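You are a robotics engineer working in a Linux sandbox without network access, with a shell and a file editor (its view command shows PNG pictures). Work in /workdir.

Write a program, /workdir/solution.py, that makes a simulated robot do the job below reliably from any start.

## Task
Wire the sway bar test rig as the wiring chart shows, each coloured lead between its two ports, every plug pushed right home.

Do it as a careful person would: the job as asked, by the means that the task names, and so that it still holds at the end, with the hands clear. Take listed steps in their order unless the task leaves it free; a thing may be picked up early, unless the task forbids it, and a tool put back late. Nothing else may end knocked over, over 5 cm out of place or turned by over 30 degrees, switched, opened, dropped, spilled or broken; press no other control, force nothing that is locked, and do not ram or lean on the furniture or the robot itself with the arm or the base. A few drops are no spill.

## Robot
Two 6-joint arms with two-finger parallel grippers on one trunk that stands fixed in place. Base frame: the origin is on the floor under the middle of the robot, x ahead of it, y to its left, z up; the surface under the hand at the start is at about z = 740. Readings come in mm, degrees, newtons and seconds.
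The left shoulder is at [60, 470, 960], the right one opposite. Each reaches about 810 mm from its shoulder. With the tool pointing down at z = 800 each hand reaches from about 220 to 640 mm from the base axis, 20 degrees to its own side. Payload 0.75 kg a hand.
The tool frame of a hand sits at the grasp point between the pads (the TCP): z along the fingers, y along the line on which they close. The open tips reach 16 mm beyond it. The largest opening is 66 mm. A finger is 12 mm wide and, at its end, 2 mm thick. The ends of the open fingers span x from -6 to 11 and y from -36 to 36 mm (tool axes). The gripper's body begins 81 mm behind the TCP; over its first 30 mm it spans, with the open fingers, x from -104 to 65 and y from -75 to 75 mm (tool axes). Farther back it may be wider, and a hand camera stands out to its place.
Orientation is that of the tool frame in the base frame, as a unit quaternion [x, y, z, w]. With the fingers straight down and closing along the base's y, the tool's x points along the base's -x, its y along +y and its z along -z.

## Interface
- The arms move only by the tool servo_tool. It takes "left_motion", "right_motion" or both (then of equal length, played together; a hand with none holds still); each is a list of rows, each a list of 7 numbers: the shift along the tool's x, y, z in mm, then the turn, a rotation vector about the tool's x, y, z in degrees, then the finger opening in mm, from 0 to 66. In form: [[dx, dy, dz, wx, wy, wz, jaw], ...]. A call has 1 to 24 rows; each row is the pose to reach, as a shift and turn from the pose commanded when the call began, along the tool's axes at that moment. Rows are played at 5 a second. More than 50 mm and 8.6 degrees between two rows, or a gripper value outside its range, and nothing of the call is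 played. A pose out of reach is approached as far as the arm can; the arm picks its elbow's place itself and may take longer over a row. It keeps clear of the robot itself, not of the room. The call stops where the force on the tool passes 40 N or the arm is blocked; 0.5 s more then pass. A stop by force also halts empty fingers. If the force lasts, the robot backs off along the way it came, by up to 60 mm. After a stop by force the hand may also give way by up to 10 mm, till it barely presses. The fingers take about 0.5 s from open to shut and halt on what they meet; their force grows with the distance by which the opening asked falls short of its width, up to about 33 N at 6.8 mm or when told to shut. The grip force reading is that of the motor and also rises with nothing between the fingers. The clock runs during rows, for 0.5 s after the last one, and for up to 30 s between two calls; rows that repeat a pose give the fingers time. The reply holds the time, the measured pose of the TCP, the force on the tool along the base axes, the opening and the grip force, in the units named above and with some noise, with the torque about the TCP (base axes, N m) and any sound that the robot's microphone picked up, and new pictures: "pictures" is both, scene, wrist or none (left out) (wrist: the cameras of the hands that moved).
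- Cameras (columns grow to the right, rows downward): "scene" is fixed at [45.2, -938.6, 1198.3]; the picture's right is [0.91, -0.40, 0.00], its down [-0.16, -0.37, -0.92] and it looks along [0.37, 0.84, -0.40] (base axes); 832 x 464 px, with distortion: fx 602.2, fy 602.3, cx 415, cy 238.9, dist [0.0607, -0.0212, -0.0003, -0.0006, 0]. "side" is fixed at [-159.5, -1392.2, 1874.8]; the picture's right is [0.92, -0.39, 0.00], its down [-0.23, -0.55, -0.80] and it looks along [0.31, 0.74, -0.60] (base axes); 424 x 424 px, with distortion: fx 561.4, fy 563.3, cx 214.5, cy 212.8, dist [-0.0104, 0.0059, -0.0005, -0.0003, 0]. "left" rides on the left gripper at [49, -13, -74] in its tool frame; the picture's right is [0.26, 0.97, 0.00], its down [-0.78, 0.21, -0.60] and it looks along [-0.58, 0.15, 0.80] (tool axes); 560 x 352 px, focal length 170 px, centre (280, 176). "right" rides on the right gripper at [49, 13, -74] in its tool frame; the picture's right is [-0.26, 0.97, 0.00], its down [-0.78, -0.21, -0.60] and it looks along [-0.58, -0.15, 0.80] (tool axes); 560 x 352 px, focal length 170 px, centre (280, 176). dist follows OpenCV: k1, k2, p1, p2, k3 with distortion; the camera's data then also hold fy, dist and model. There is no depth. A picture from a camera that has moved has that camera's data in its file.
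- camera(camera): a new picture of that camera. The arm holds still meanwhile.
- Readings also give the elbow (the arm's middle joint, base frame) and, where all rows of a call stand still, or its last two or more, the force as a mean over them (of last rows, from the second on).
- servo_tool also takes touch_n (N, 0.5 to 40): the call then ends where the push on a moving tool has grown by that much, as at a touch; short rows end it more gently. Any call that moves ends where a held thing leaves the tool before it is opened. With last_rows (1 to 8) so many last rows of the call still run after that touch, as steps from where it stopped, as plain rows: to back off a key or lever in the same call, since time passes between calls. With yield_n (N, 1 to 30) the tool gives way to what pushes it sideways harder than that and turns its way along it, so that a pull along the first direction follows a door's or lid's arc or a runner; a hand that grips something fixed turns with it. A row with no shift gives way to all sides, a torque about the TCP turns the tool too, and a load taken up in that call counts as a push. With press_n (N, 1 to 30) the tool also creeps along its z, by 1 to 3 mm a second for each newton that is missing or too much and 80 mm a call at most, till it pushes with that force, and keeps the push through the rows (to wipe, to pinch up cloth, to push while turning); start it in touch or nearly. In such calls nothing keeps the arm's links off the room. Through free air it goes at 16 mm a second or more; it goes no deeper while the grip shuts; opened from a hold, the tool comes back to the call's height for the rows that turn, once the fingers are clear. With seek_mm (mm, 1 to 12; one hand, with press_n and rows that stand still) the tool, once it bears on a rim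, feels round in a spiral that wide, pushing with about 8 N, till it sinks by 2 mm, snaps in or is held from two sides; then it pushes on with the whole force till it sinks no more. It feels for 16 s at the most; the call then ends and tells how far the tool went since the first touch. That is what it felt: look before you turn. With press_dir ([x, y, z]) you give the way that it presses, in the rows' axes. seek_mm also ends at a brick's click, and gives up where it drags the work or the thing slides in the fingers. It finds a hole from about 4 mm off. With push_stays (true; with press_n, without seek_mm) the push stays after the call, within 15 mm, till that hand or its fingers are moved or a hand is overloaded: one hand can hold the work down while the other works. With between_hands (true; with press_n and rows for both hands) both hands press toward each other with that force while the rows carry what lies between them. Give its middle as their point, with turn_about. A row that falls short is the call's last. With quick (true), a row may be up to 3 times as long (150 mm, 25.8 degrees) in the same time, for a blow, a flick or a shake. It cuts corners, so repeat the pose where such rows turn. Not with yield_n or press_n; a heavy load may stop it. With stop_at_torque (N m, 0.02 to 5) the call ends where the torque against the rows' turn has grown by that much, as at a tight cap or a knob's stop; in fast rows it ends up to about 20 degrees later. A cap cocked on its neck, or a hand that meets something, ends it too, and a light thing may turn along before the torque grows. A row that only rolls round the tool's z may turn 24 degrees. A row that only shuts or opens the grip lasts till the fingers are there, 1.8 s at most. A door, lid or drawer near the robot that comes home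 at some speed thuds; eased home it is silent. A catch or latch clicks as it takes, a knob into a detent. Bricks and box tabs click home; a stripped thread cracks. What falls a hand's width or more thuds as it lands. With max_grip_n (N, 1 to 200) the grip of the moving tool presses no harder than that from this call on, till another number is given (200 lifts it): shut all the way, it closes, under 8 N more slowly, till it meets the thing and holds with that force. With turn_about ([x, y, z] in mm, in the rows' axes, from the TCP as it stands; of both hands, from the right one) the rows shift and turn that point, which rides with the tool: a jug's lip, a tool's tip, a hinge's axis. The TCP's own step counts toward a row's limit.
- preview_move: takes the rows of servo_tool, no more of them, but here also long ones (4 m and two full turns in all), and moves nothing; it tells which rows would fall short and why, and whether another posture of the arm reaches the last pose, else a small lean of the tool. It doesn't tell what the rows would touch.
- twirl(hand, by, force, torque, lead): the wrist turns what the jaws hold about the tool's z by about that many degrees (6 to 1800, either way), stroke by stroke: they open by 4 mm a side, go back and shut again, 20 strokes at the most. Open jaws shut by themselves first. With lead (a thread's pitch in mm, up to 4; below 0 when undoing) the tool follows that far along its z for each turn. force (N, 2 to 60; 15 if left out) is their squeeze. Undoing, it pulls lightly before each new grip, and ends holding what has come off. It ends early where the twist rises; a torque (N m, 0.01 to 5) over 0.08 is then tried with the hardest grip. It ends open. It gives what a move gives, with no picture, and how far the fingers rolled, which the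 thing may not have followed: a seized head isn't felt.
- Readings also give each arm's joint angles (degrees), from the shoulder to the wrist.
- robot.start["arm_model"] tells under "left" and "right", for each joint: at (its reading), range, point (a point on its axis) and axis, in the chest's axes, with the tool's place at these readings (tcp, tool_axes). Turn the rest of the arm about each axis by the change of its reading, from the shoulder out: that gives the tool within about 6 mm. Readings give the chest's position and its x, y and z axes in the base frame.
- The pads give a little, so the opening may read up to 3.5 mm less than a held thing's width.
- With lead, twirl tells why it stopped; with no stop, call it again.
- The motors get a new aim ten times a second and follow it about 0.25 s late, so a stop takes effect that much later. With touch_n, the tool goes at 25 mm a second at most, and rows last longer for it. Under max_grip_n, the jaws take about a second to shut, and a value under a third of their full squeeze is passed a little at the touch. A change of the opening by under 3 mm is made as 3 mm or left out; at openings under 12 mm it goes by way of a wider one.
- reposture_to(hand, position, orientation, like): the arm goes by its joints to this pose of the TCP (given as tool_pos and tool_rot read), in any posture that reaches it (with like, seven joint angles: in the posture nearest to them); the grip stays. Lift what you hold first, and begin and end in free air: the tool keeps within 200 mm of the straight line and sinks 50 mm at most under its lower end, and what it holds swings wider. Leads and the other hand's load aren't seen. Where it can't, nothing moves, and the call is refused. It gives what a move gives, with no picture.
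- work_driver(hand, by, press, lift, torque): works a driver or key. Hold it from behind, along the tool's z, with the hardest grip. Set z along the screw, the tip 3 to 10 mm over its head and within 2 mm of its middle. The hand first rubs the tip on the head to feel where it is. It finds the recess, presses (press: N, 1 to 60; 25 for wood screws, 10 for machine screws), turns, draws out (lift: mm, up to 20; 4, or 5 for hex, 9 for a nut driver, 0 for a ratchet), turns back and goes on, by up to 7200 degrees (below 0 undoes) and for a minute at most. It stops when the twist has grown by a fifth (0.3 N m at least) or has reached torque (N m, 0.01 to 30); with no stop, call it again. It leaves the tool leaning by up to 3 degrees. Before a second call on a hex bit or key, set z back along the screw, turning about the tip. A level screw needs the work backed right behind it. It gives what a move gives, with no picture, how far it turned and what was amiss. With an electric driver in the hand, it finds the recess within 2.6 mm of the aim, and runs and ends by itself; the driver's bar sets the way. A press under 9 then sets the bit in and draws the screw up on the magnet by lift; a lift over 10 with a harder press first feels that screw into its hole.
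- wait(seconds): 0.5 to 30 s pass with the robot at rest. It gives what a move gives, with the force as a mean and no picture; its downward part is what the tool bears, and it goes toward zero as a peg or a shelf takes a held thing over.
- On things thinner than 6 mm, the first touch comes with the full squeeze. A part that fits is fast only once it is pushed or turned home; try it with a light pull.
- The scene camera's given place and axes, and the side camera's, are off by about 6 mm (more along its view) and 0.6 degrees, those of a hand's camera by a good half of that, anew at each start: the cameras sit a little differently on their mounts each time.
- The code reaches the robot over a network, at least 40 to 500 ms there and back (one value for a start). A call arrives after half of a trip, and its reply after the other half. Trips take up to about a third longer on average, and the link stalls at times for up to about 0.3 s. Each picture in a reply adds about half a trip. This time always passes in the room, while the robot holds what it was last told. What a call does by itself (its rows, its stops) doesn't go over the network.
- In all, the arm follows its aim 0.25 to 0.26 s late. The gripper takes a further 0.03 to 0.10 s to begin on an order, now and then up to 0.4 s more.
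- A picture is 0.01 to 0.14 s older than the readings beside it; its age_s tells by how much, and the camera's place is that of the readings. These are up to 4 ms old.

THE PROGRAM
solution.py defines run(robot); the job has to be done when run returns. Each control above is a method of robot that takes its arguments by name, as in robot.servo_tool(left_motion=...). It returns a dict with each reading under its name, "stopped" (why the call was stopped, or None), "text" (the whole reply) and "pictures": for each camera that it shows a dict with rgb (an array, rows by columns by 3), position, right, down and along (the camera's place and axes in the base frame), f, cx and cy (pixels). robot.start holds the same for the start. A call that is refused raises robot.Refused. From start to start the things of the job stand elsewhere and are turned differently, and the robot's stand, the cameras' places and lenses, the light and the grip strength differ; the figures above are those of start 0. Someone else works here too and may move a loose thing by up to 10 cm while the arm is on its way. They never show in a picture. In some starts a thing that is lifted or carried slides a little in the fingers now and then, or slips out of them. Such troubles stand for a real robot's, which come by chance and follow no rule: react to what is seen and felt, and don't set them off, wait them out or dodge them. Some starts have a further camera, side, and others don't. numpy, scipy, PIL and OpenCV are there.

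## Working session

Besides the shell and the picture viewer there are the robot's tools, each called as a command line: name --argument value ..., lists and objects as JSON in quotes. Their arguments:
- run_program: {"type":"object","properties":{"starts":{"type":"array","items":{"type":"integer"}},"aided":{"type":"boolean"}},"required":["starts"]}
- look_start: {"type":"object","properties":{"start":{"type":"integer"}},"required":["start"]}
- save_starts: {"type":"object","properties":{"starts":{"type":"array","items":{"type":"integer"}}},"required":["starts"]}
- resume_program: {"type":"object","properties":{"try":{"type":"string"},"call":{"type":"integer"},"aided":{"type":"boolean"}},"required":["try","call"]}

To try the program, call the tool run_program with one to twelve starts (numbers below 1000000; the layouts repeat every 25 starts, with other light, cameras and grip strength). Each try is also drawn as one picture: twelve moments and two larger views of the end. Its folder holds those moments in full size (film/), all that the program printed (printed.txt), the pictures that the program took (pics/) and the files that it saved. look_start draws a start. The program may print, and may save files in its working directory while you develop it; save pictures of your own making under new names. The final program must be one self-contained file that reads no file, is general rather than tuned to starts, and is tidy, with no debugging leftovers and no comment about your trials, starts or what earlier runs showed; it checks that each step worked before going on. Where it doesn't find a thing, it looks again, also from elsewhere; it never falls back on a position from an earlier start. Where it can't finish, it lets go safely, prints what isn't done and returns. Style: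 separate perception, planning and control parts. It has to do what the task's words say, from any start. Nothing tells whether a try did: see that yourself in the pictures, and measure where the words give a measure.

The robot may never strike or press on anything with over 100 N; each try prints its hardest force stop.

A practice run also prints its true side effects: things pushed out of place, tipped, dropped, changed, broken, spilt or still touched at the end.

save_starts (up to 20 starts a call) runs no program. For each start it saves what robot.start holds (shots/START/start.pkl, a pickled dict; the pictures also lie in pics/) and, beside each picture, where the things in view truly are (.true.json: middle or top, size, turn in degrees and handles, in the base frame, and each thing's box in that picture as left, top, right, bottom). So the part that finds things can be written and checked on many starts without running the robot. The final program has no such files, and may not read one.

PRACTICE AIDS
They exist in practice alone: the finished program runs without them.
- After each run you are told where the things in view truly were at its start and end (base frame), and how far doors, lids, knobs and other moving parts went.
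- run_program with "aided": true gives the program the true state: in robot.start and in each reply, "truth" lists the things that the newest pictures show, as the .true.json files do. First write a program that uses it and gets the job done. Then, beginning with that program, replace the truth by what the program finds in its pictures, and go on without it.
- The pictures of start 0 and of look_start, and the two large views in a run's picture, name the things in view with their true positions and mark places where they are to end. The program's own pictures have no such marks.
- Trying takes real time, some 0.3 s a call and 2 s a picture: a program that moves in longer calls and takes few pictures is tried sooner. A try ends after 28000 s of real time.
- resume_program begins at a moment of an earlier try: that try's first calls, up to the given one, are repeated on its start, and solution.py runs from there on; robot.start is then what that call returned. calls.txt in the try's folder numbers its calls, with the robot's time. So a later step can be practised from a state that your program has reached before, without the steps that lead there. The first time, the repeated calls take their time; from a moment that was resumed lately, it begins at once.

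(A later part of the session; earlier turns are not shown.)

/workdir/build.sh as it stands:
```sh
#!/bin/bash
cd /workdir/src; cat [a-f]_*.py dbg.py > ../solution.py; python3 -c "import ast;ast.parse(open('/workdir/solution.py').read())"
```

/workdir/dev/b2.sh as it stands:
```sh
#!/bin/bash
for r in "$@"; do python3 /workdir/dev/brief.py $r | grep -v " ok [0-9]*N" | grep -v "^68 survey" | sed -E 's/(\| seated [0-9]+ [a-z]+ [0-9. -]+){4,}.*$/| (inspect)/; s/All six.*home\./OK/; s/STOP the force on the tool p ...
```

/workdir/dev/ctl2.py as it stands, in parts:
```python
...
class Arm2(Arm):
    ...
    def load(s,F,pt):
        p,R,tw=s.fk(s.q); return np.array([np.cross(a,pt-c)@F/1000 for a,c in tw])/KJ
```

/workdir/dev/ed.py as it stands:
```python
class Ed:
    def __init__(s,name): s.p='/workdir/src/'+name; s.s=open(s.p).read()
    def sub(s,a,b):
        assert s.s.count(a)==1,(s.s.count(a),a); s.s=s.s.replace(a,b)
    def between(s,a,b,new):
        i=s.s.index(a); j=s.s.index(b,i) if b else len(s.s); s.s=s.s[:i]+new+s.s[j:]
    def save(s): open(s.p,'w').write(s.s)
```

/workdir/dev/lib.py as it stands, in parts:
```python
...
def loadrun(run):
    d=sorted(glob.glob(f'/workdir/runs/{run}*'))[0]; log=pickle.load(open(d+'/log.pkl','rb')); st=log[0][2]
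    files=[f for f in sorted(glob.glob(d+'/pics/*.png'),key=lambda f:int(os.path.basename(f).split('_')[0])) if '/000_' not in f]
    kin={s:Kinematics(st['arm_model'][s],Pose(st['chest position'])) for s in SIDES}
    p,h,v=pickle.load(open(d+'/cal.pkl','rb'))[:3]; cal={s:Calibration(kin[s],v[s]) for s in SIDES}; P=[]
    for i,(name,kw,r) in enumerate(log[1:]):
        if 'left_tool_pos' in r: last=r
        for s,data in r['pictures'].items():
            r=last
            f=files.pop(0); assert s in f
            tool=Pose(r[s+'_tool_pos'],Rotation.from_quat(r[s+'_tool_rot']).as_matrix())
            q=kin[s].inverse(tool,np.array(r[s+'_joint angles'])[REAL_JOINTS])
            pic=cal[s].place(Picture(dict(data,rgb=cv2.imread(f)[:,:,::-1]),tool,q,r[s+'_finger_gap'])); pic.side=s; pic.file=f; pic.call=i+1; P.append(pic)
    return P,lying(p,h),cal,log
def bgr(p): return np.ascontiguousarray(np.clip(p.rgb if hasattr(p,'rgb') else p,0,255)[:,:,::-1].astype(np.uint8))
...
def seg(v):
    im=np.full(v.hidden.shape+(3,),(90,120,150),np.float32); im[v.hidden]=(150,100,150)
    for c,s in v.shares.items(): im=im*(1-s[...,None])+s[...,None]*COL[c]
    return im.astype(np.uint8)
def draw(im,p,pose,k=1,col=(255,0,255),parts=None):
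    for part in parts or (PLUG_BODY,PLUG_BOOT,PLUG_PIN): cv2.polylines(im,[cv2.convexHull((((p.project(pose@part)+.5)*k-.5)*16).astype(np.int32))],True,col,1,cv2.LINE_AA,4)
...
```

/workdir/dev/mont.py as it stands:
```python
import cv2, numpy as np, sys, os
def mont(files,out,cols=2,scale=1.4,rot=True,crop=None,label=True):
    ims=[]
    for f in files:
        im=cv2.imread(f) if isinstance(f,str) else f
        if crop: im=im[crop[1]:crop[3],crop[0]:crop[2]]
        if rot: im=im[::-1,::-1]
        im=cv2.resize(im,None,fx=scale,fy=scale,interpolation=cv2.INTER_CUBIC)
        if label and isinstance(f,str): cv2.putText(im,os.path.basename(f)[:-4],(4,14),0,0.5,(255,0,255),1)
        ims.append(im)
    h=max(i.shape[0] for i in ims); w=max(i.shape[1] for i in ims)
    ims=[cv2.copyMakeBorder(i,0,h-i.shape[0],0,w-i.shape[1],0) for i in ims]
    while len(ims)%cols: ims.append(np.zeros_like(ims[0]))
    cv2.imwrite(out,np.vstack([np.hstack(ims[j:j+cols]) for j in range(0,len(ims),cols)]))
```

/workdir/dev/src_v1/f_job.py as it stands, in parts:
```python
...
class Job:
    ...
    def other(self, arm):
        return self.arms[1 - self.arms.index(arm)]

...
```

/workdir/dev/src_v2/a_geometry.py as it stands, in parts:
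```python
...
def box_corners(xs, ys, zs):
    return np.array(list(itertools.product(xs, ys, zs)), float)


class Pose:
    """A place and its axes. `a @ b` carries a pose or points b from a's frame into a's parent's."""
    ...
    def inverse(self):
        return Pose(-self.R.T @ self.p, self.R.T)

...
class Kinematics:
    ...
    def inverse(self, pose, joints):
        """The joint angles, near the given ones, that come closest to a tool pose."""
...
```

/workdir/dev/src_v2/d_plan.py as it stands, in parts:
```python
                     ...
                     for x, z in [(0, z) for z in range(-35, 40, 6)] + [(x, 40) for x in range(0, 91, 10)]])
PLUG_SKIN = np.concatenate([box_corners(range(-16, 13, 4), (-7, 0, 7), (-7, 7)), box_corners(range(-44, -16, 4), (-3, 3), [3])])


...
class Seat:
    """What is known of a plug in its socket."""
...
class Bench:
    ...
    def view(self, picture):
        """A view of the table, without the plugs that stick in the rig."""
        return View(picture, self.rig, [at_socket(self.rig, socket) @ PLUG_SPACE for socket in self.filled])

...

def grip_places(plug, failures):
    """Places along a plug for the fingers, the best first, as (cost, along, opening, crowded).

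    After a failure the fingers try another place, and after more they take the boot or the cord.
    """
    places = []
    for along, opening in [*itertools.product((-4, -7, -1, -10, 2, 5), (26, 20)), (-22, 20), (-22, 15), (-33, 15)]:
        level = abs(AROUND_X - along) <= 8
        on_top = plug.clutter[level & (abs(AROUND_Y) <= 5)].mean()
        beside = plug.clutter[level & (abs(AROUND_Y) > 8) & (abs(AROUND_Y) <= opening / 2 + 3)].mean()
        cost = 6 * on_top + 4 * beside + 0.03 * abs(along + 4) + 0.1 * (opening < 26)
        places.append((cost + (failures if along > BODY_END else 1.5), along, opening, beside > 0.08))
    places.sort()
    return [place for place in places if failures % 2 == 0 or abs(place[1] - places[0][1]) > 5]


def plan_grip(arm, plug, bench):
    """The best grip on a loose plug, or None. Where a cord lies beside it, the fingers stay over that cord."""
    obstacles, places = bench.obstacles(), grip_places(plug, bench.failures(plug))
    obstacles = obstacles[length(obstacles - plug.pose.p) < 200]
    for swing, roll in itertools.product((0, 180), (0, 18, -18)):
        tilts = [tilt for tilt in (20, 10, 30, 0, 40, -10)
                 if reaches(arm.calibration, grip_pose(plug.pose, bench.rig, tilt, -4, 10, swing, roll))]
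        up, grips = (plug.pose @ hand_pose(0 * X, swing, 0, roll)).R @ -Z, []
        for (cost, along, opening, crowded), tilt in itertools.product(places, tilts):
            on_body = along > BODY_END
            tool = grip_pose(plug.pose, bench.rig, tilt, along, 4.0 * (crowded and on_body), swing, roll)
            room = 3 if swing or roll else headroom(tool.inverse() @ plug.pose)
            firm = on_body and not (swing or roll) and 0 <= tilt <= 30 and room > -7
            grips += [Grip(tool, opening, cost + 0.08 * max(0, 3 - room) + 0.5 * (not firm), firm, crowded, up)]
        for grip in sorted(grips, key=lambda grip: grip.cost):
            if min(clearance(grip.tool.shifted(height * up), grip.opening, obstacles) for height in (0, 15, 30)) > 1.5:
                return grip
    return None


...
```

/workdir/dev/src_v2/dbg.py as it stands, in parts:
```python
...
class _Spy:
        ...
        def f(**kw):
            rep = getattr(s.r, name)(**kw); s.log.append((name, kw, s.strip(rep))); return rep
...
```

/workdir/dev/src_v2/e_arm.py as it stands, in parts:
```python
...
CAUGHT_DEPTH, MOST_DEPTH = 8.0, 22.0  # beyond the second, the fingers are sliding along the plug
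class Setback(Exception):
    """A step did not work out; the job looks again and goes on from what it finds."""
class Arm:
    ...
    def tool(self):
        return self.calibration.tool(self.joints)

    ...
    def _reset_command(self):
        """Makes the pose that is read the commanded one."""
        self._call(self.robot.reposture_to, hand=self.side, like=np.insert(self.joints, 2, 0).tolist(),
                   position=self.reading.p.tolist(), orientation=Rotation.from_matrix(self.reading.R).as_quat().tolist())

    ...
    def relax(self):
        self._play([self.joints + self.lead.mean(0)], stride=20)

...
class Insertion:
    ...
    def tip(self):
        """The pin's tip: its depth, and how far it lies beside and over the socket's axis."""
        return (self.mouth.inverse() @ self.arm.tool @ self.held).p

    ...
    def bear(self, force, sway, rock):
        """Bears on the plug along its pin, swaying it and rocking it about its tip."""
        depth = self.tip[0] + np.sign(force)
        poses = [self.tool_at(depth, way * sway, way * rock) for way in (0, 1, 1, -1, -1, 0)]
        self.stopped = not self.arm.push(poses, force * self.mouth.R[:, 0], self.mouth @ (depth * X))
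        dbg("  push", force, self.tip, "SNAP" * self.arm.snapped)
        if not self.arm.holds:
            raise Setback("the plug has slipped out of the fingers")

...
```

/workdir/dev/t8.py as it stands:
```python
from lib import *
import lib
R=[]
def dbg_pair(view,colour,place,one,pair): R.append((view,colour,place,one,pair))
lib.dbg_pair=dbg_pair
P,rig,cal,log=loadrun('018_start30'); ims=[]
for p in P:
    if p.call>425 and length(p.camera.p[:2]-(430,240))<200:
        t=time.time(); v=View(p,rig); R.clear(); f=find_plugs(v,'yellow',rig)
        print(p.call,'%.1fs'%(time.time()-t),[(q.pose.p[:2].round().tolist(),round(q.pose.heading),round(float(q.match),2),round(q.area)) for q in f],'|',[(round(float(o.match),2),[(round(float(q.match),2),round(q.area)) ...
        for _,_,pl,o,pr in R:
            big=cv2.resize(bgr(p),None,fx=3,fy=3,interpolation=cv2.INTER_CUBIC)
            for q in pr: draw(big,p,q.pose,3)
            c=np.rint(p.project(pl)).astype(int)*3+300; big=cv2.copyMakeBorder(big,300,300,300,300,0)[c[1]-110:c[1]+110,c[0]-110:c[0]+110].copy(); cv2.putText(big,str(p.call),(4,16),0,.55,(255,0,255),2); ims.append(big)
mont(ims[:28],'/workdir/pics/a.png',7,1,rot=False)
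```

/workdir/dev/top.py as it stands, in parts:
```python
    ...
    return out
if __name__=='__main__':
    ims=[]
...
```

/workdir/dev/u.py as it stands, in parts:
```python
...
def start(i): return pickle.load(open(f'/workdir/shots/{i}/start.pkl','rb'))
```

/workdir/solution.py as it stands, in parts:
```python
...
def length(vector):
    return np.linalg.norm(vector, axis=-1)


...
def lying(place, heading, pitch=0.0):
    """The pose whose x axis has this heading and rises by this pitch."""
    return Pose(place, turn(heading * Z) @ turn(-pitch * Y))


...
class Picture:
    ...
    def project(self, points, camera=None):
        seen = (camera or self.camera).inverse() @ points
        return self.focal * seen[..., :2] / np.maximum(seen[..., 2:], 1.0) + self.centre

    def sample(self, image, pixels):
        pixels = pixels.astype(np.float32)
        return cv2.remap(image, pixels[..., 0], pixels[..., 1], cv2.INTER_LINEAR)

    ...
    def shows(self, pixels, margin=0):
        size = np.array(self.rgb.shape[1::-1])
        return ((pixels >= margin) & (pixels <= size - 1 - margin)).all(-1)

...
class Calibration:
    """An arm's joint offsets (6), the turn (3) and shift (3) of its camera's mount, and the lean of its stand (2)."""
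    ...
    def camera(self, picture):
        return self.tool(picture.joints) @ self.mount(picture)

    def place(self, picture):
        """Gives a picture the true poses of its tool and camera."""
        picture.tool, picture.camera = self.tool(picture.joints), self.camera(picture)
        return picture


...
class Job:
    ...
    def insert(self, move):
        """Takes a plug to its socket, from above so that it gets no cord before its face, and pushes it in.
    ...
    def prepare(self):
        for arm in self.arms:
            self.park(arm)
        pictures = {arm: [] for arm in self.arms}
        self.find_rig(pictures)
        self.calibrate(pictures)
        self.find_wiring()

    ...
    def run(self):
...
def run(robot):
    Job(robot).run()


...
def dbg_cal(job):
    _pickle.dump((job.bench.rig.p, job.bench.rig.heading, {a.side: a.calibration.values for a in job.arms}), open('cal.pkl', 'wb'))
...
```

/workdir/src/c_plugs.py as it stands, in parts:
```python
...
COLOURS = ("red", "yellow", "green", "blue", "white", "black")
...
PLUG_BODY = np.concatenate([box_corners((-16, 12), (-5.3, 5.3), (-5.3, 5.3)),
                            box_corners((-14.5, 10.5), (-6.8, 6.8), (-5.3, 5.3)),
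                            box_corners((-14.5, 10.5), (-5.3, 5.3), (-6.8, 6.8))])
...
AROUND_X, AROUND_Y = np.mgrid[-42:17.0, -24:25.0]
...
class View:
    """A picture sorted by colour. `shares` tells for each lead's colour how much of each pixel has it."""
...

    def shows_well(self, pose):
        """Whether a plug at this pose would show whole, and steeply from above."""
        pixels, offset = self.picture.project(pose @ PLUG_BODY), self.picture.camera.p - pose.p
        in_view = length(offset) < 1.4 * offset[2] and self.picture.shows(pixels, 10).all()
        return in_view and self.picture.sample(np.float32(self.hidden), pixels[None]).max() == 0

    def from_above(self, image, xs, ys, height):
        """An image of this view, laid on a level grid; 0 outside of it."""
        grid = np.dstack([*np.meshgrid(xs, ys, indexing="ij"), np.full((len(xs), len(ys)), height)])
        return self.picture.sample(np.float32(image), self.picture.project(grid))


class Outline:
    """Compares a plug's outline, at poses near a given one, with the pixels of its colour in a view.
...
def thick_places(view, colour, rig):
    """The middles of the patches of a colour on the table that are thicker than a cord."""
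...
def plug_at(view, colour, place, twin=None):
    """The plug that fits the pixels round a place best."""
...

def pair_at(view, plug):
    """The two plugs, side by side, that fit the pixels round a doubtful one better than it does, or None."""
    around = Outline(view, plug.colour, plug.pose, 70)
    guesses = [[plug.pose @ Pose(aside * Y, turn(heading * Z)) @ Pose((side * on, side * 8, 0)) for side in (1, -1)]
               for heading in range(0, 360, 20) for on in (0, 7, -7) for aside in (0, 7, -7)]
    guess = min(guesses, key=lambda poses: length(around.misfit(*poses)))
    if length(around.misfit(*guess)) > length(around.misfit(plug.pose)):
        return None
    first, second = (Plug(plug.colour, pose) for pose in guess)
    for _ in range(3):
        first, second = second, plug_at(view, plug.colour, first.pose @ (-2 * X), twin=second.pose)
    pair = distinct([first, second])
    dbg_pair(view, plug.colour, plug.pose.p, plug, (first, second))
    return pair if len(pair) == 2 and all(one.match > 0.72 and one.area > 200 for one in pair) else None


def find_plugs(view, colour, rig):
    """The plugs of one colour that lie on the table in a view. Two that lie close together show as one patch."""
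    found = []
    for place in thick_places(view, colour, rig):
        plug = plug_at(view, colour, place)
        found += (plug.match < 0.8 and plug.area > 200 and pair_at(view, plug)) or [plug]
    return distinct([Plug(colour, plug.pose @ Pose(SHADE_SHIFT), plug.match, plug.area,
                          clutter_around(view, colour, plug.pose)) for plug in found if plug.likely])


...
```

```bash
cd /workdir/dev; cat > /tmp/e3.py <<'E'
import sys; sys.path.insert(0,'/workdir/dev')
from ed import Ed
e=Ed('c_plugs.py')
e.sub('''    dbg_pair(view, plug.colour, plug.pose.p, plug, (first, second))
''','')
e.sub('''        found += (plug.match < 0.8 and plug.area > 200 and pair_at(view, plug)) or [plug]
''','''        doubtful = plug.match < 0.8 and plug.area > 200 and view.is_over(place)
        found += (pair_at(view, plug) if doubtful else None) or [plug]
''')
e.between('    def shows_well(','    def from_above(','''    def is_over(self, place):
        """Whether the camera looks steeply down on a place."""
        offset = self.picture.camera.p - place
        return length(offset) < 1.4 * offset[2]

    def shows_well(self, pose):
        """Whether a plug at this pose would show whole, and steeply from above."""
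        pixels = self.picture.project(pose @ PLUG_BODY)
        in_view = self.is_over(pose.p) and self.picture.shows(pixels, 10).all()
        return in_view and self.picture.sample(np.float32(self.hidden), pixels[None]).max() == 0

''')
e.save()
e=Ed('d_plan.py')
e.sub('''        cost = 6 * on_top + 4 * beside + 0.03''','''        cost = 6 * on_top + 4 * beside + 12 * max(0, beside - 0.3) + 0.03''')
e.save()
e=Ed('e_arm.py')
e.sub('''                depth = self.tip[0]
                if self.arm.snapped or depth > CAUGHT_DEPTH or depth > max(before + 1, CAUGHT_DEPTH - 2):
''','''                depth, off_axis, _ = self.tip
                if depth > CAUGHT_DEPTH and abs(off_axis) > 5:
                    self.arm.relax()
                    raise Setback("the plug has turned in the fingers")
                if self.arm.snapped or depth > CAUGHT_DEPTH or depth > max(before + 1, CAUGHT_DEPTH - 2):
''')
e.save()
E
python3 /tmp/e3.py; python3 t8.py | cut -c1-200 | grep -v "\[\] |" | cut -c1-120
cat > mkresume.py <<'E'
# mkresume.py RUN 'filled sockets' : builds solution.py that skips prepare()
import pickle,sys,glob,subprocess
d='/workdir/runs/'+sys.argv[1]; st=pickle.load(open(d+'/log.pkl','rb'))[0][2]; p,h,v=pickle.load(open(d+'/cal.pkl','rb'))[:3]
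subprocess.run('/workdir/build.sh')
import numpy as np
tol=lambda x:{k:tol(a) for k,a in x.items()} if isinstance(x,dict) else np.asarray(x).tolist()
open('/workdir/solution.py','a').write(f'''
_MODEL={tol(st['arm_model'])!r}
_init=Job.__init__
def _i(self,robot):
    robot.start=dict(robot.start,arm_model=_MODEL); robot.start.setdefault("chest position",{tol(st['chest position'])!r}); robot.start.setdefault("chest axes",{tol(st['chest axes'])!r}); _init(self,robot)
def _prep(self):
    b=self.bench; b.rig=lying({tol(p)!r},{float(h)!r})
    b.wiring=['red','yellow','red','white','black','green','yellow','black','white','blue','green','blue']
    b.filled={{s:Seat(True,True) for s in {sys.argv[2]}}}
    for a in self.arms:
        a.calibration=Calibration(a.kinematics,np.array({tol(v)!r}[a.side])); a._reset_command(); a.command=a.joints
    self.busy=min(self.arms,key=lambda a:a.tool.p[2]); dbg_cal(self)
Job.__init__=_i; Job.prepare=_prep
''')
E
python3 mkresume.py 018_start30 '(0,2,3,4,5,7,8,9,10,11)'; sed -n '420,426p' ../runs/018_start30/calls.txt | cut -c1-150
```

```text
443 2.7s [([428.0, 244.0], 73, 0.88, 383), ([419.0, 260.0], 67, 0.83, 389)] | []
445 1.3s [([428.0, 245.0], 72, 0.9, 637), ([420.0, 261.0], 67, 0.88, 769)] | []
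447 2.0s [([427.0, 244.0], 73, 0.91, 347), ([420.0, 261.0], 66, 0.89, 328)] | []
449 1.1s [([428.0, 244.0], 72, 0.94, 496), ([420.0, 262.0], 67, 0.94, 498)] | []
469 2.0s [([429.0, 244.0], 72, 0.95, 473), ([420.0, 261.0], 67, 0.94, 475)] | []
471 1.9s [([428.0, 242.0], 71, 0.88, 424), ([420.0, 262.0], 65, 0.88, 464)] | []
473 0.5s [([428.0, 244.0], 71, 0.92, 1024), ([420.0, 261.0], 66, 0.85, 945)] | []
475 1.1s [([428.0, 244.0], 72, 0.83, 752), ([420.0, 261.0], 67, 0.81, 927)] | []
477 1.6s [([343.0, 141.0], 43, 0.61, 482)] | []
502 1.6s [([426.0, 235.0], 71, 0.75, 250), ([342.0, 141.0], 43, 0.64, 325)] | []
504 1.4s [([429.0, 243.0], 72, 0.95, 478), ([420.0, 261.0], 67, 0.93, 482)] | []
506 1.3s [([342.0, 141.0], 42, 0.66, 331), ([426.0, 236.0], 72, 0.76, 222)] | []
508 1.3s [([429.0, 244.0], 72, 0.95, 479), ([420.0, 262.0], 67, 0.94, 484)] | []
527 1.6s [([442.0, 237.0], 73, 0.88, 418), ([466.0, 233.0], 86, 0.83, 441), ([383.0, 164.0], -161, 0.6, 319)] | []
529 1.8s [([458.0, 228.0], 43, 0.84, 343), ([453.0, 241.0], 34, 0.79, 351)] | []
531 1.6s [([457.0, 228.0], 44, 0.84, 361), ([453.0, 242.0], 34, 0.81, 328), ([316.0, 164.0], -160, 0.64, 448)] | []
533 0.7s [([453.0, 243.0], 36, 0.94, 534), ([459.0, 229.0], 42, 0.94, 525)] | []
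553 0.9s [([459.0, 229.0], 43, 0.94, 456), ([454.0, 243.0], 35, 0.91, 427)] | []
557 2.0s [([457.0, 228.0], 44, 0.8, 336), ([452.0, 241.0], 35, 0.75, 297)] | []
559 1.9s [([441.0, 232.0], -131, 0.89, 342), ([458.0, 223.0], -104, 0.84, 296)] | []
561 0.8s [([454.0, 243.0], 34, 0.91, 472), ([458.0, 228.0], 43, 0.9, 522)] | []
563 1.9s [([458.0, 229.0], 42, 0.8, 440), ([454.0, 242.0], 35, 0.8, 523)] | []
599 0.7s [([458.0, 229.0], 42, 0.92, 476), ([453.0, 243.0], 35, 0.9, 529)] | []
601 1.5s [([457.0, 228.0], 45, 0.83, 335), ([453.0, 242.0], 33, 0.73, 292)] | []
603 0.9s [([454.0, 243.0], 34, 0.92, 389), ([459.0, 229.0], 44, 0.91, 430)] | []
605 1.5s [([453.0, 242.0], 35, 0.76, 492), ([458.0, 229.0], 43, 0.76, 410)] | []
635 1.1s [([459.0, 229.0], 42, 0.86, 493), ([454.0, 242.0], 35, 0.86, 592)] | []
637 2.1s [([458.0, 229.0], 43, 0.74, 361)] | []
641 0.6s [([458.0, 228.0], 44, 0.9, 797), ([454.0, 243.0], 34, 0.88, 704)] | []
643 1.9s [([458.0, 228.0], 44, 0.87, 355), ([453.0, 242.0], 34, 0.81, 325), ([317.0, 164.0], -158, 0.6, 494)] | []
645 0.7s [([454.0, 243.0], 36, 0.94, 540), ([459.0, 229.0], 43, 0.93, 532)] | []
420 846.8 s servo_tool
421 848.3 s servo_tool
422 850.3 s servo_tool
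423 851.9 s servo_tool
424 852.9 s servo_tool
425 856.2 s servo_tool
426 857.3 s servo_toolTraceback (most recent call last):
  File "/workdir/dev/t8.py", line 15, in <module>
    mont(ims[:28],'/workdir/pics/a.png',7,1,rot=False)
    ~~~~^^^^^^^^^^^^^^^^^^^^^^^^^^^^^^^^^^^^^^^^^^^^^^
  File "/workdir/dev/mont.py", line 11, in mont
    h=max(i.shape[0] for i in ims); w=max(i.shape[1] for i in ims)
ValueError: max() iterable argument is empty
```

```bash
cd /workdir/dev; cat > t9.py <<'E'
from lib import *
# t9.py run colour calls : detections drawn
P,rig,cal,log=loadrun(sys.argv[1]); ims=[]
for c in map(int,sys.argv[3].split(',')):
    p=[p for p in P if p.call<=c][-1]; v=View(p,rig); f=find_plugs(v,sys.argv[2],rig)
    if not f: continue
    for im in (bgr(p),seg(v)):
        big=cv2.resize(im,None,fx=4,fy=4,interpolation=cv2.INTER_CUBIC)
        for q in f: draw(big,p,q.pose,4)
        k=np.rint(p.project(f[0].pose.p)).astype(int)*4+300; big=cv2.copyMakeBorder(big,300,300,300,300,0)[k[1]-150:k[1]+150,k[0]-150:k[0]+150].copy(); cv2.putText(big,str(p.call),(4,16),0,.55,(255,0,255),2); ims.append(big)
mont(ims,'/workdir/pics/a.png',4,1,rot=False)
E
python3 t9.py 018_start30 yellow 527,559,502,477
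```

```text
(no output)
```

View /workdir/pics/a.png

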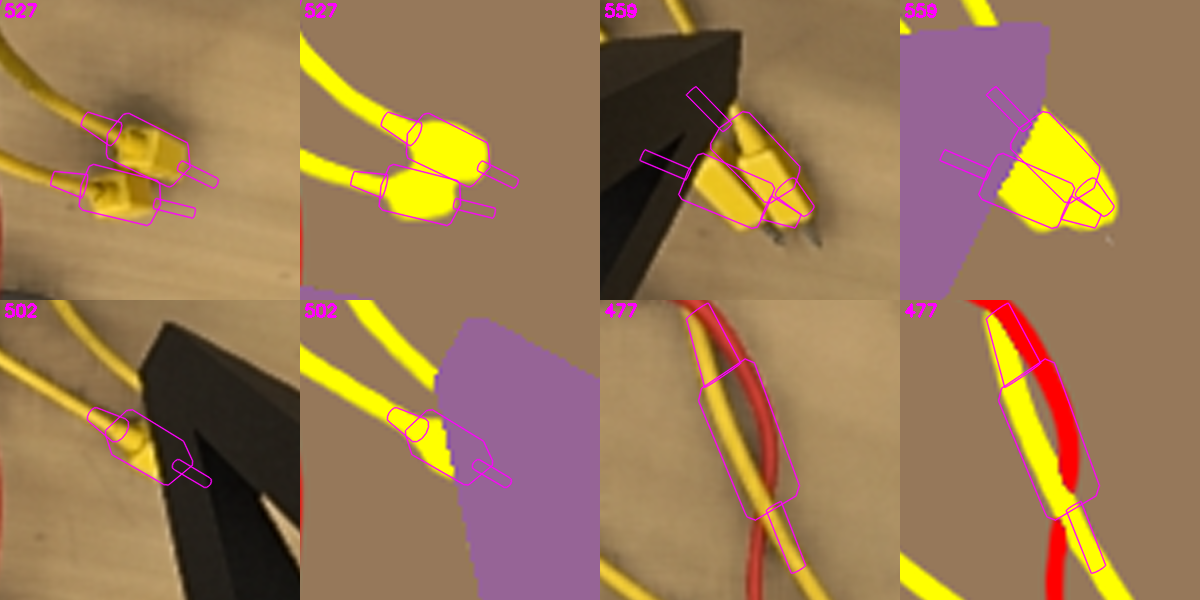

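```bash
cd /workdir/dev; cat > full.py <<'E'
from lib import *
P,rig,cal,log=loadrun(sys.argv[1]); ims=[]
for c in map(int,sys.argv[2].split(',')):
    p=[p for p in P if p.call<=c][-1]; im=bgr(p)[::-1,::-1].copy(); cv2.putText(im,'#%d %s'%(p.call,p.tool.p.round()),(4,16),0,.55,(255,0,255),2); ims.append(im)
mont(ims,'/workdir/pics/a.png',int(sys.argv[3]) if len(sys.argv)>3 else 2,1,rot=False)
E
python3 full.py 018_start30 510,517,527,529
```

```text
(no output)
```

View /workdir/pics/a.png

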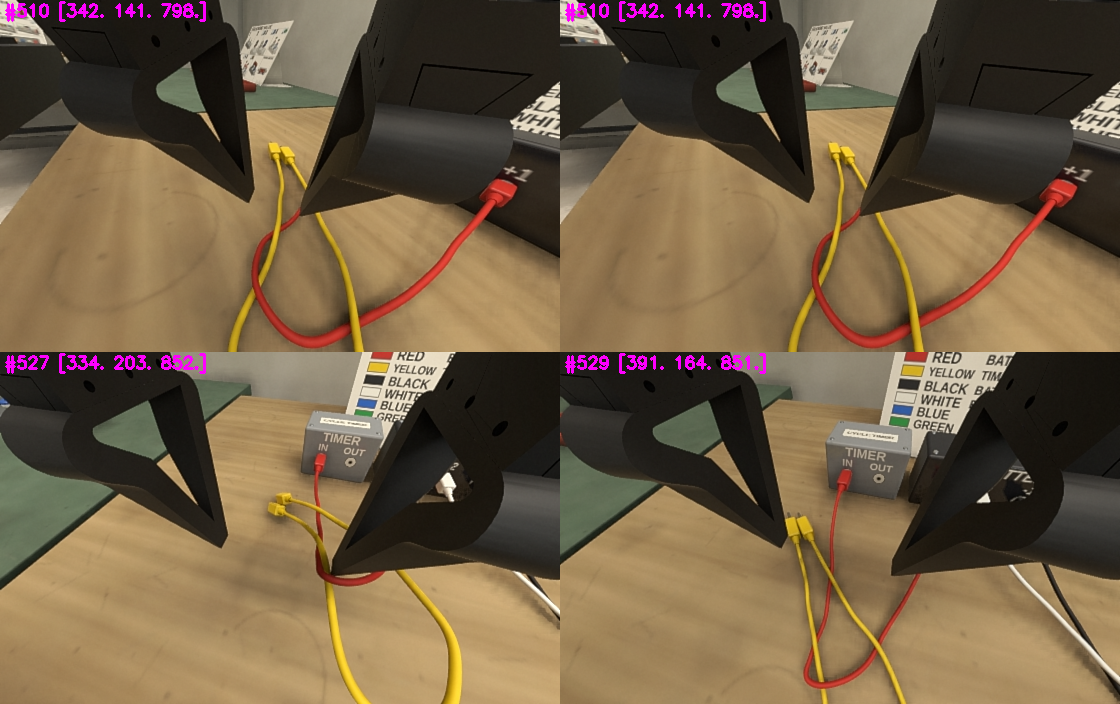

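resume_program --try "018_start30" --call 424

```text
start 30: the program ran to its end; ended at 1210 s after 181 calls; force stops 1, the hardest at 40 N; side effects: none; picture: runs/019_start30/film.png
truly, at the start (base frame, mm): red test lead middle [291.0, 151.0, 744.0]; red plug middle [426.0, 123.0, 747.0], turned -112.0 degrees; red plug middle [394.0, 75.0, 747.0], turned -112.0 degrees; yellow test lead middle [268.0, 132.0, 744.0]; yellow plug middle [371.0, 224.0, 747.0], turned -57.0 degrees; yellow plug middle [391.0, 168.0, 747.0], turned -60.0 degrees; black test lead middle [335.0, -92.0, 743.0]; black plug middle [457.0, -144.0, 747.0], turned -121.0 degrees; black plug middle [425.0, -190.0, 747.0], turned -127.0 degrees; white test lead middle [282.0, -17.0, 744.0]; white plug middle [416.0, 2.0, 747.0], turned -97.0 degrees; white plug middle [406.0, -61.0, 747.0], turned -93.0 degrees; blue test lead middle [269.0, -368.0, 743.0]; blue plug middle [402.0, -385.0, 747.0], turned -112.0 degrees; blue plug middle [381.0, -436.0, 747.0], turned -112.0 degrees; green test lead middle [295.0, -275.0, 743.0]
truly, at the end (base frame, mm): red test lead middle [418.0, 93.0, 757.0]; red plug middle [528.0, 200.0, 776.0], turned -89.0 degrees; red plug middle [528.0, 75.0, 776.0], turned -90.0 degrees; yellow test lead middle [444.0, 8.0, 770.0]; yellow plug middle [528.0, -140.0, 776.0], turned -90.0 degrees; yellow plug middle [528.0, 155.0, 776.0], turned -89.0 degrees; black test lead middle [406.0, -103.0, 754.0]; black plug middle [528.0, -15.0, 776.0], turned -89.0 degrees; black plug middle [528.0, -185.0, 776.0], turned -90.0 degrees; white test lead middle [418.0, -100.0, 758.0]; white plug middle [528.0, 30.0, 776.0], turned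 -90.0 degrees; white plug middle [528.0, -230.0, 776.0], turned -90.0 degrees; blue test lead middle [401.0, -340.0, 757.0]; blue plug middle [528.0, -275.0, 776.0], turned -90.0 degrees; blue plug middle [528.0, -400.0, 776.0], turned -90.0 degrees; green test lead middle [451.0, -207.0, 766.0]
All six leads are wired as the chart shows, and all twelve plugs have snapped home.
calls 182 clock 1209.6 real 429 setbacks 2
```

```bash
cd /workdir/runs; grep -vE "creep|lined" 019_start30/dbg.txt | cut -c1-200 | head -80
```

```text
23 survey [('yellow', [420.0, 262.0], 67, 0.94), ('yellow', [428.0, 244.0], 72, 0.94)]
25 MOVE left yellow [420.2 261.8] 1 None 1.05
27 SETBACK the yellow plug does not show from close by
32 MOVE left yellow [420.6 261.6] 1 None 2.52
34   plug [420.6 261.6 747.4] 65.93 moved [0. 0.] 0.95 grip [2.  1.4] 20 1.34 
38 STOP stopped in row 1 (left hand): the force on the tool passed its limit at 40 N (the readings are from after the stop); the commanded pose is now the measured one []
38 SETBACK the arm met something
43 MOVE left yellow [437.3 241.4] 1 None 1.33
45   plug [437.6 241.5 747.4] 64.98 moved [ 0.2 -0.2] 0.87 grip [-4.   1.4] 20 0.26 
49   down err [ 1.  -0.7 -0.2] -0.11
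50   gap 12.90
51   touch 0 0
64   push 5 [6.1 0.1 0.3] 
65   push 8 [11.   0.3 -0.1] 
66   push 10 [12.6  0.1 -1. ] 
67   push 12 [14.2  0.  -0.7] 
68   push 14 [17.8  0.4 -0.7] SNAP
69   push 14 [18.2  0.2 -1.6] SNAP
75   seated 1 yellow 14.07 0.92 279.25
77 MOVE left yellow [428.3 265. ] None LAYOUT right 5.54
81   plug [428.1 264.6 747.4] 52.76 moved [-0.5 -0.1] 0.94 grip [-4.   1.4] 26 2.00 
85   down err [-0.8 -1.9 -1.7] 1.83
86   gap 12.90
86   spot [370.5  -0.  748.4] -45.00
99 MOVE right yellow [373.    5.3] 6 None 0.46
101   plug [372.3   4.7 747.4] -75.96 moved [ 0.4 -0.7] 0.90 grip [-10.   0.] 26 0.31 
105   down err [-0.2 -1.5  1.1] -1.13
106   gap 12.90
107   touch 0 0
116   push 5 [ 2.6 -3.6 -7.4] 
117   push 8 [ 2.8  1.1 -2.2] 
118   touch 0 3
127   push 5 [ 6.6 -0.1 -2.7] 
128   push 8 [ 9.1 -0.3 -4.8] 
129   push 10 [13.3 -0.4 -4.1] 
135   seated 6 yellow 9.66 0.97 351.68
135 PRESS 6 Seat(snapped=False, home=False, depth=9.661491578086132)
140   down err [-0.2 -0.   0.3] -0.17
141   gap 12.90
142   push 10 [11.5  0.5 -0.6] 
143   push 12 [12.3  0.3 -0.4] 
144   push 14 [13.3  0.2 -0.7] 
145   push 14 [15.2  0.3 -0.1] 
146   push 16 [17.9  0.1 -0.7] 
147   push 18 [20.7 -0.1 -1.3] SNAP
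148   push 20 [21.5 -0.1 -2.3] SNAP
154   seated 6 yellow 14.36 0.91 265.80
156   seated 11 blue 14.78 0.94 238.53
158   seated 10 green 15.12 0.93 251.63
160   seated 9 blue 15.06 0.93 251.19
162   seated 8 white 13.81 0.91 272.10
164   seated 7 black 15.94 0.81 221.16
166   seated 6 yellow 14.60 0.91 250.31
168   seated 5 green 15.24 0.91 146.04
170   seated 4 black 15.44 0.64 24.11
172   seated 3 white 14.60 0.90 173.54
175   seated 2 red 14.86 0.90 165.44
177   seated 1 yellow 14.85 0.93 254.66
179   seated 0 red 15.54 0.93 255.65
```

```bash
cd /workdir/dev; cat > /tmp/t.py <<'E'
from lib import *
P,rig,cal,log=loadrun('019_start30')
for c in (27,34,45):
    p=[p for p in P if p.call<=c][-1]; v=View(p,rig)
    for pl in thick_places(v,'yellow',rig):
        q=plug_at(v,'yellow',pl); off=p.camera.p-pl
        if length(pl[:2]-(425,250))<40:
            pr=pair_at(v,q)
            print(c,pl,round(length(off)/off[2],2),q.pose.p,round(q.match,2),round(q.area),pr and [(a.pose.p.round(1),round(a.pose.heading),round(float(a.match),2),round(a.area)) for a in pr])
E
cp /tmp/t.py tt.py; python3 tt.py; python3 full.py 019_start30 25,27,41,45
```

```text
Traceback (most recent call last):
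  File "/workdir/dev/tt.py", line 2, in <module>
    P,rig,cal,log=loadrun('019_start30')
                  ~~~~~~~^^^^^^^^^^^^^^^
  File "/workdir/dev/lib.py", line 14, in loadrun
    f=files.pop(0); assert s in f
                           ^^^^^^
AssertionError
Traceback (most recent call last):
  File "/workdir/dev/full.py", line 2, in <module>
    P,rig,cal,log=loadrun(sys.argv[1]); ims=[]
                  ~~~~~~~^^^^^^^^^^^^^
  File "/workdir/dev/lib.py", line 14, in loadrun
    f=files.pop(0); assert s in f
                           ^^^^^^
AssertionError
```

View /workdir/pics/a.png

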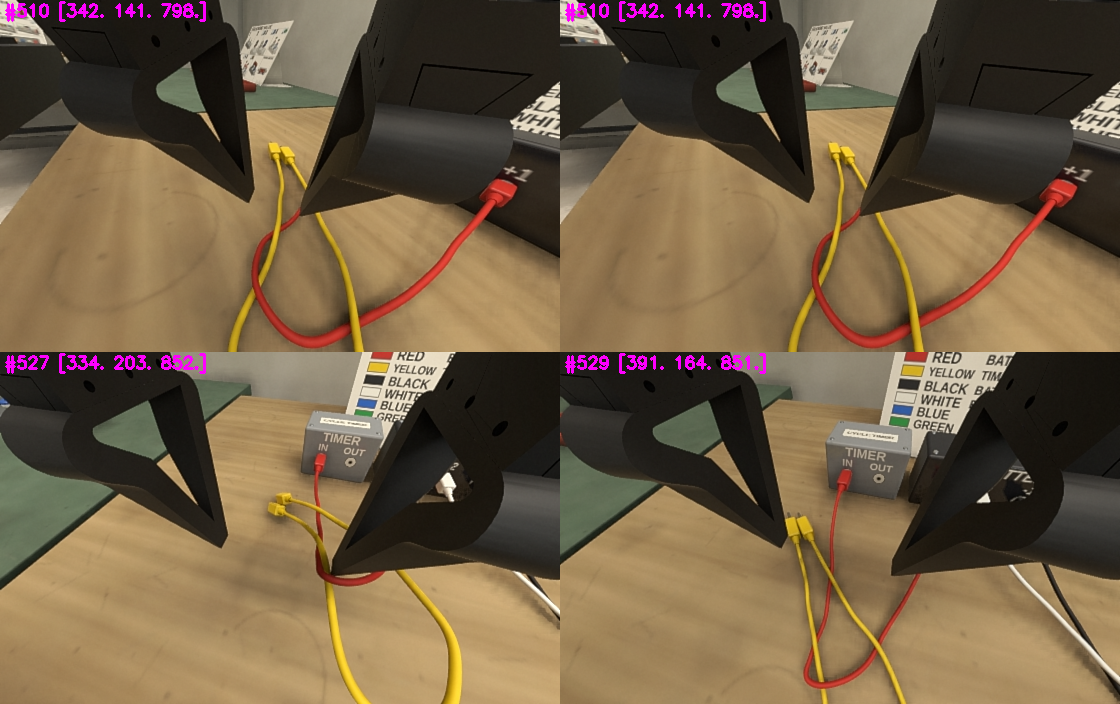

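```bash
cd /workdir/dev; ls ../runs/019_start30/pics/*.png | head -5; ls ../runs/019_start30/pics/*.png | wc -l; python3 - <<'E'
import pickle
log=pickle.load(open('/workdir/runs/019_start30/log.pkl','rb'))
print(sum(len(r['pictures']) for _,_,r in log[1:]), log[0][2]['pictures'].keys(), 'arm_model' in log[0][2])
E
python3 - <<'E'
s=open('/workdir/dev/lib.py').read()
s=s.replace("""    kin={s:Kin""","""    files=files[len(files)-sum(len(r['pictures']) for _,_,r in log[1:]):]
    kin={s:Kin""")
open('/workdir/dev/lib.py','w').write(s)
E
python3 tt.py; python3 full.py 019_start30 25,27,41,45
```

```text
../runs/019_start30/pics/474_right.png
../runs/019_start30/pics/478_right.png
../runs/019_start30/pics/480_right.png
../runs/019_start30/pics/482_right.png
../runs/019_start30/pics/485_right.png
38
37 dict_keys(['right']) True
27 [423.25 251.94 747.39] 1.23 [424.79 240.52 747.39] 0.46 580 None
34 [423.4  251.17 747.39] 1.2 [424.9  240.03 747.39] 0.45 621 None
45 [420.54 251.52 747.39] 1.36 [423.19 258.3  747.39] 0.81 423 [(array([437.1, 240.4, 747.4]), 65, 0.93, 449), (array([423.4, 259. , 747.4]), 64, 0.92, 420)]
45 [436.54 242.52 747.39] 1.32 [437.02 240.29 747.39] 0.87 448 None
```

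View /workdir/pics/a.png

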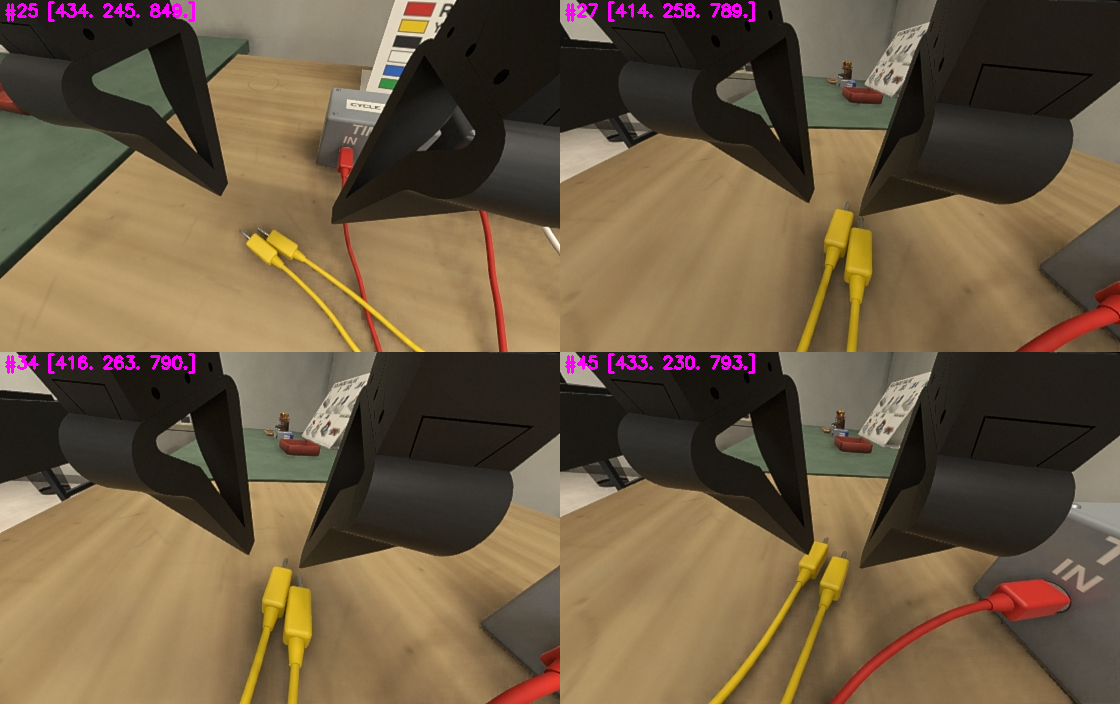

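```bash
cd /workdir/dev; cat > /tmp/e4.py <<'E'
import sys; sys.path.insert(0,'/workdir/dev')
from ed import Ed
e=Ed('c_plugs.py')
e.between('def pair_at(','    guess = min(guesses, key=lambda poses','''def pair_at(view, place, plug):
    """The two plugs, side by side, that fit the pixels round a place better than a doubtful single one, or None."""
    around = Outline(view, plug.colour, plug.pose, 80)
    guesses = [[lying(place, heading) @ Pose((2 + side * stagger, side * 8, 0)) for side in (1, -1)]
               for heading in range(0, 360, 15) for stagger in (0, 4, -4, 8, -8)]
''')
e.sub('pair_at(view, plug) if','pair_at(view, place, plug) if')
e.save()
e=Ed('d_plan.py')
e.sub(''' + 12 * max(0, beside - 0.3) + 0.03''',''' + 0.03''')
e.between('def grip_places(','        places.append(','''def grip_places(plug, bench):
    """Places along a plug for the fingers, the best first, as (cost, along, opening, crowded).

    After a failure the fingers try another place, and after more they take the boot or the cord.
    """
    places, failures = [], bench.failures(plug)
    others = [other.pose @ PLUG_TOP for other in bench.loose if length(other.pose.p - plug.pose.p) > 12]
    x, y, _ = (plug.pose.inverse() @ np.reshape(others, (-1, 3))).T
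    for along, opening in [*itertools.product((-4, -7, -1, -10, 2, 5), (26, 20)), (-22, 20), (-22, 15), (-33, 15)]:
        level = abs(AROUND_X - along) <= 8
        on_top = plug.clutter[level & (abs(AROUND_Y) <= 5)].mean()
        beside = plug.clutter[level & (abs(AROUND_Y) > 8) & (abs(AROUND_Y) <= opening / 2 + 3)].mean()
        meets_plug = ((abs(x - along) < 8) & (abs(y) < opening / 2 + 4)).any()
        cost = 6 * on_top + 4 * beside + 3 * meets_plug + 0.03 * abs(along + 4) + 0.1 * (opening < 26)
''')
e.sub('grip_places(plug, bench.failures(plug))','grip_places(plug, bench)')
e.sub('''PLUG_SKIN = np.concatenate([box_corners(range(-16, 13, 4), (-7, 0, 7), (-7, 7)), box_corners(range(-44, -16, 4), (-3, 3), [3])])
''','''PLUG_TOP = box_corners(range(-16, 13, 4), (-7, 0, 7), [7])
PLUG_SKIN = np.concatenate([PLUG_TOP, PLUG_TOP - 14 * Z, box_corners(range(-44, -16, 4), (-3, 3), [3])])
''')
e.save()
E
python3 /tmp/e4.py; sed -i 's/pair_at(v,q)/pair_at(v,pl,q)/' tt.py; python3 tt.py; python3 t8.py 2>/dev/null | cut -c1-200 | grep -v "\[\] |" | cut -c1-100
```

```text
27 [423.25 251.94 747.39] 1.23 [424.79 240.52 747.39] 0.46 580 [(array([428.5, 243.5, 747.4]), 72, 0.94, 543), (array([420. , 260.6, 747.4]), 67, 0.92, 453)]
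34 [423.4  251.17 747.39] 1.2 [424.9  240.03 747.39] 0.45 621 [(array([428.5, 243.3, 747.4]), 72, 0.99, 591), (array([419.9, 260.4, 747.4]), 67, 0.92, 475)]
45 [420.54 251.52 747.39] 1.36 [423.19 258.3  747.39] 0.81 423 None
45 [436.54 242.52 747.39] 1.32 [437.02 240.29 747.39] 0.87 448 None
443 2.2s [([428.0, 243.0], 73, 0.88, 383), ([419.0, 260.0], 67, 0.82, 379)] | []
445 0.8s [([428.0, 244.0], 72, 0.9, 641), ([420.0, 261.0], 67, 0.88, 771)] | []
447 1.7s [([427.0, 243.0], 73, 0.91, 352), ([420.0, 261.0], 66, 0.89, 334)] | []
449 0.9s [([428.0, 244.0], 72, 0.94, 497), ([420.0, 262.0], 67, 0.93, 500)] | []
451 1.5s [([428.0, 244.0], 72, 0.8, 629), ([420.0, 260.0], 67, 0.75, 780)] | []
469 1.4s [([428.0, 244.0], 72, 0.94, 470), ([420.0, 261.0], 67, 0.94, 480)] | []
471 1.5s [([421.0, 262.0], 65, 0.88, 476), ([427.0, 240.0], 71, 0.87, 469)] | []
473 0.5s [([428.0, 244.0], 71, 0.93, 807), ([420.0, 261.0], 66, 0.84, 961)] | []
475 1.0s [([428.0, 244.0], 72, 0.82, 759), ([420.0, 261.0], 67, 0.81, 939)] | []
477 1.4s [([343.0, 141.0], 43, 0.61, 482)] | []
502 1.5s [([426.0, 235.0], 71, 0.75, 250), ([342.0, 141.0], 43, 0.64, 325)] | []
504 1.2s [([429.0, 244.0], 72, 0.95, 477), ([420.0, 261.0], 67, 0.94, 483)] | []
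506 1.2s [([342.0, 141.0], 42, 0.66, 331), ([426.0, 236.0], 72, 0.76, 222)] | []
508 1.2s [([429.0, 244.0], 72, 0.95, 477), ([420.0, 262.0], 67, 0.95, 484)] | []
527 1.3s [([443.0, 237.0], 73, 0.87, 419), ([465.0, 235.0], 90, 0.83, 414), ([383.0, 164.0], -161, 0
529 1.6s [([458.0, 228.0], 43, 0.84, 332), ([453.0, 241.0], 33, 0.78, 336)] | []
531 1.4s [([458.0, 228.0], 44, 0.85, 356), ([453.0, 242.0], 34, 0.81, 324), ([316.0, 164.0], -160, 0
533 0.7s [([453.0, 243.0], 36, 0.94, 538), ([459.0, 229.0], 42, 0.93, 522)] | []
553 0.8s [([459.0, 229.0], 43, 0.94, 453), ([454.0, 243.0], 35, 0.92, 430)] | []
557 1.3s [([457.0, 228.0], 44, 0.81, 334), ([452.0, 241.0], 35, 0.74, 297)] | []
559 1.7s [([458.0, 224.0], -107, 0.86, 324), ([442.0, 233.0], -134, 0.8, 328)] | []
561 0.7s [([454.0, 243.0], 34, 0.92, 471), ([458.0, 228.0], 43, 0.91, 515)] | []
563 1.5s [([458.0, 229.0], 42, 0.81, 443), ([454.0, 242.0], 35, 0.8, 523)] | []
597 1.8s [([458.0, 228.0], 43, 0.81, 347), ([453.0, 242.0], 35, 0.78, 320)] | []
599 0.6s [([454.0, 243.0], 35, 0.91, 531), ([459.0, 229.0], 42, 0.91, 467)] | []
601 1.2s [([457.0, 228.0], 45, 0.83, 335), ([453.0, 242.0], 33, 0.73, 292)] | []
603 0.8s [([454.0, 243.0], 34, 0.91, 398), ([458.0, 229.0], 44, 0.91, 425)] | []
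605 1.2s [([453.0, 242.0], 35, 0.77, 487), ([458.0, 229.0], 43, 0.75, 410)] | []
635 0.8s [([459.0, 229.0], 42, 0.85, 496), ([454.0, 242.0], 35, 0.85, 592)] | []
637 1.4s [([458.0, 229.0], 43, 0.74, 361)] | []
641 0.5s [([458.0, 228.0], 44, 0.9, 786), ([454.0, 243.0], 34, 0.88, 700)] | []
643 1.6s [([458.0, 228.0], 44, 0.88, 352), ([453.0, 242.0], 34, 0.81, 327), ([317.0, 164.0], -158, 0
645 0.7s [([454.0, 243.0], 36, 0.94, 544), ([459.0, 229.0], 43, 0.93, 531)] | []
```

```bash
cd /workdir/dev; nproc; cat > t10.py <<'E'
from lib import *
import lib, multiprocessing as mp
orig=lib.pair_at
def work(run):
    P,rig,cal,log=loadrun(run); out=[]; n=[0]
    for p in P:
        if p.call<54 or p.call>450: continue
        v=View(p,rig)
        def spy(view,place,plug):
            r=orig(view,place,plug); n[0]+=1
            if r:
                big=cv2.resize(bgr(p),None,fx=3,fy=3,interpolation=cv2.INTER_CUBIC)
                for q in r: draw(big,p,q.pose,3)
                k=np.rint(p.project(place)).astype(int)*3+300; big=cv2.copyMakeBorder(big,300,300,300,300,0)[k[1]-100:k[1]+100,k[0]-100:k[0]+100].copy(); cv2.putText(big,'%s#%d %s'%(run[9:],p.call,plug.colour),(4,16),0,.5,(255,0,255),2)
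                out.append((run,p.call,plug.colour,round(float(plug.match),2),[round(float(q.match),2) for q in r],big))
            return r
        lib.pair_at=spy
        for c in COLOURS: find_plugs(v,c,rig)
    print(run,n,len(out),flush=True)
    return out
if __name__=='__main__':
    cv2.setNumThreads(1)
    with mp.Pool(4) as pool: R=sum(pool.map(work,['018_start28','018_start29','018_start31','018_start51','018_start8','017_start27','017_start32','017_start34']),[])
    for r in R: print(r[:-1])
    mont([r[-1] for r in R][:28],'/workdir/pics/a.png',7,1,rot=False)
E
time OMP_NUM_THREADS=1 OPENBLAS_NUM_THREADS=1 python3 t10.py
```

```text
2
018_start51 [76] 0
018_start31 [82] 0
018_start29 [119] 0
018_start28 [129] 0
017_start27 [129] 0
017_start34 [87] 0
017_start32 [102] 0
018_start8 [272] 0Traceback (most recent call last):
  File "/workdir/dev/t10.py", line 25, in <module>
    mont([r[-1] for r in R][:28],'/workdir/pics/a.png',7,1,rot=False)
    ~~~~^^^^^^^^^^^^^^^^^^^^^^^^^^^^^^^^^^^^^^^^^^^^^^^^^^^^^^^^^^^^^
  File "/workdir/dev/mont.py", line 11, in mont
    h=max(i.shape[0] for i in ims); w=max(i.shape[1] for i in ims)
ValueError: max() iterable argument is empty

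real	5m3.534s
user	8m48.240s
sys	0m4.110s
```

```bash
cd /workdir/dev; python3 mkresume.py 018_start30 '(0,2,3,4,5,7,8,9,10,11)'
```

```text
(no output)
```

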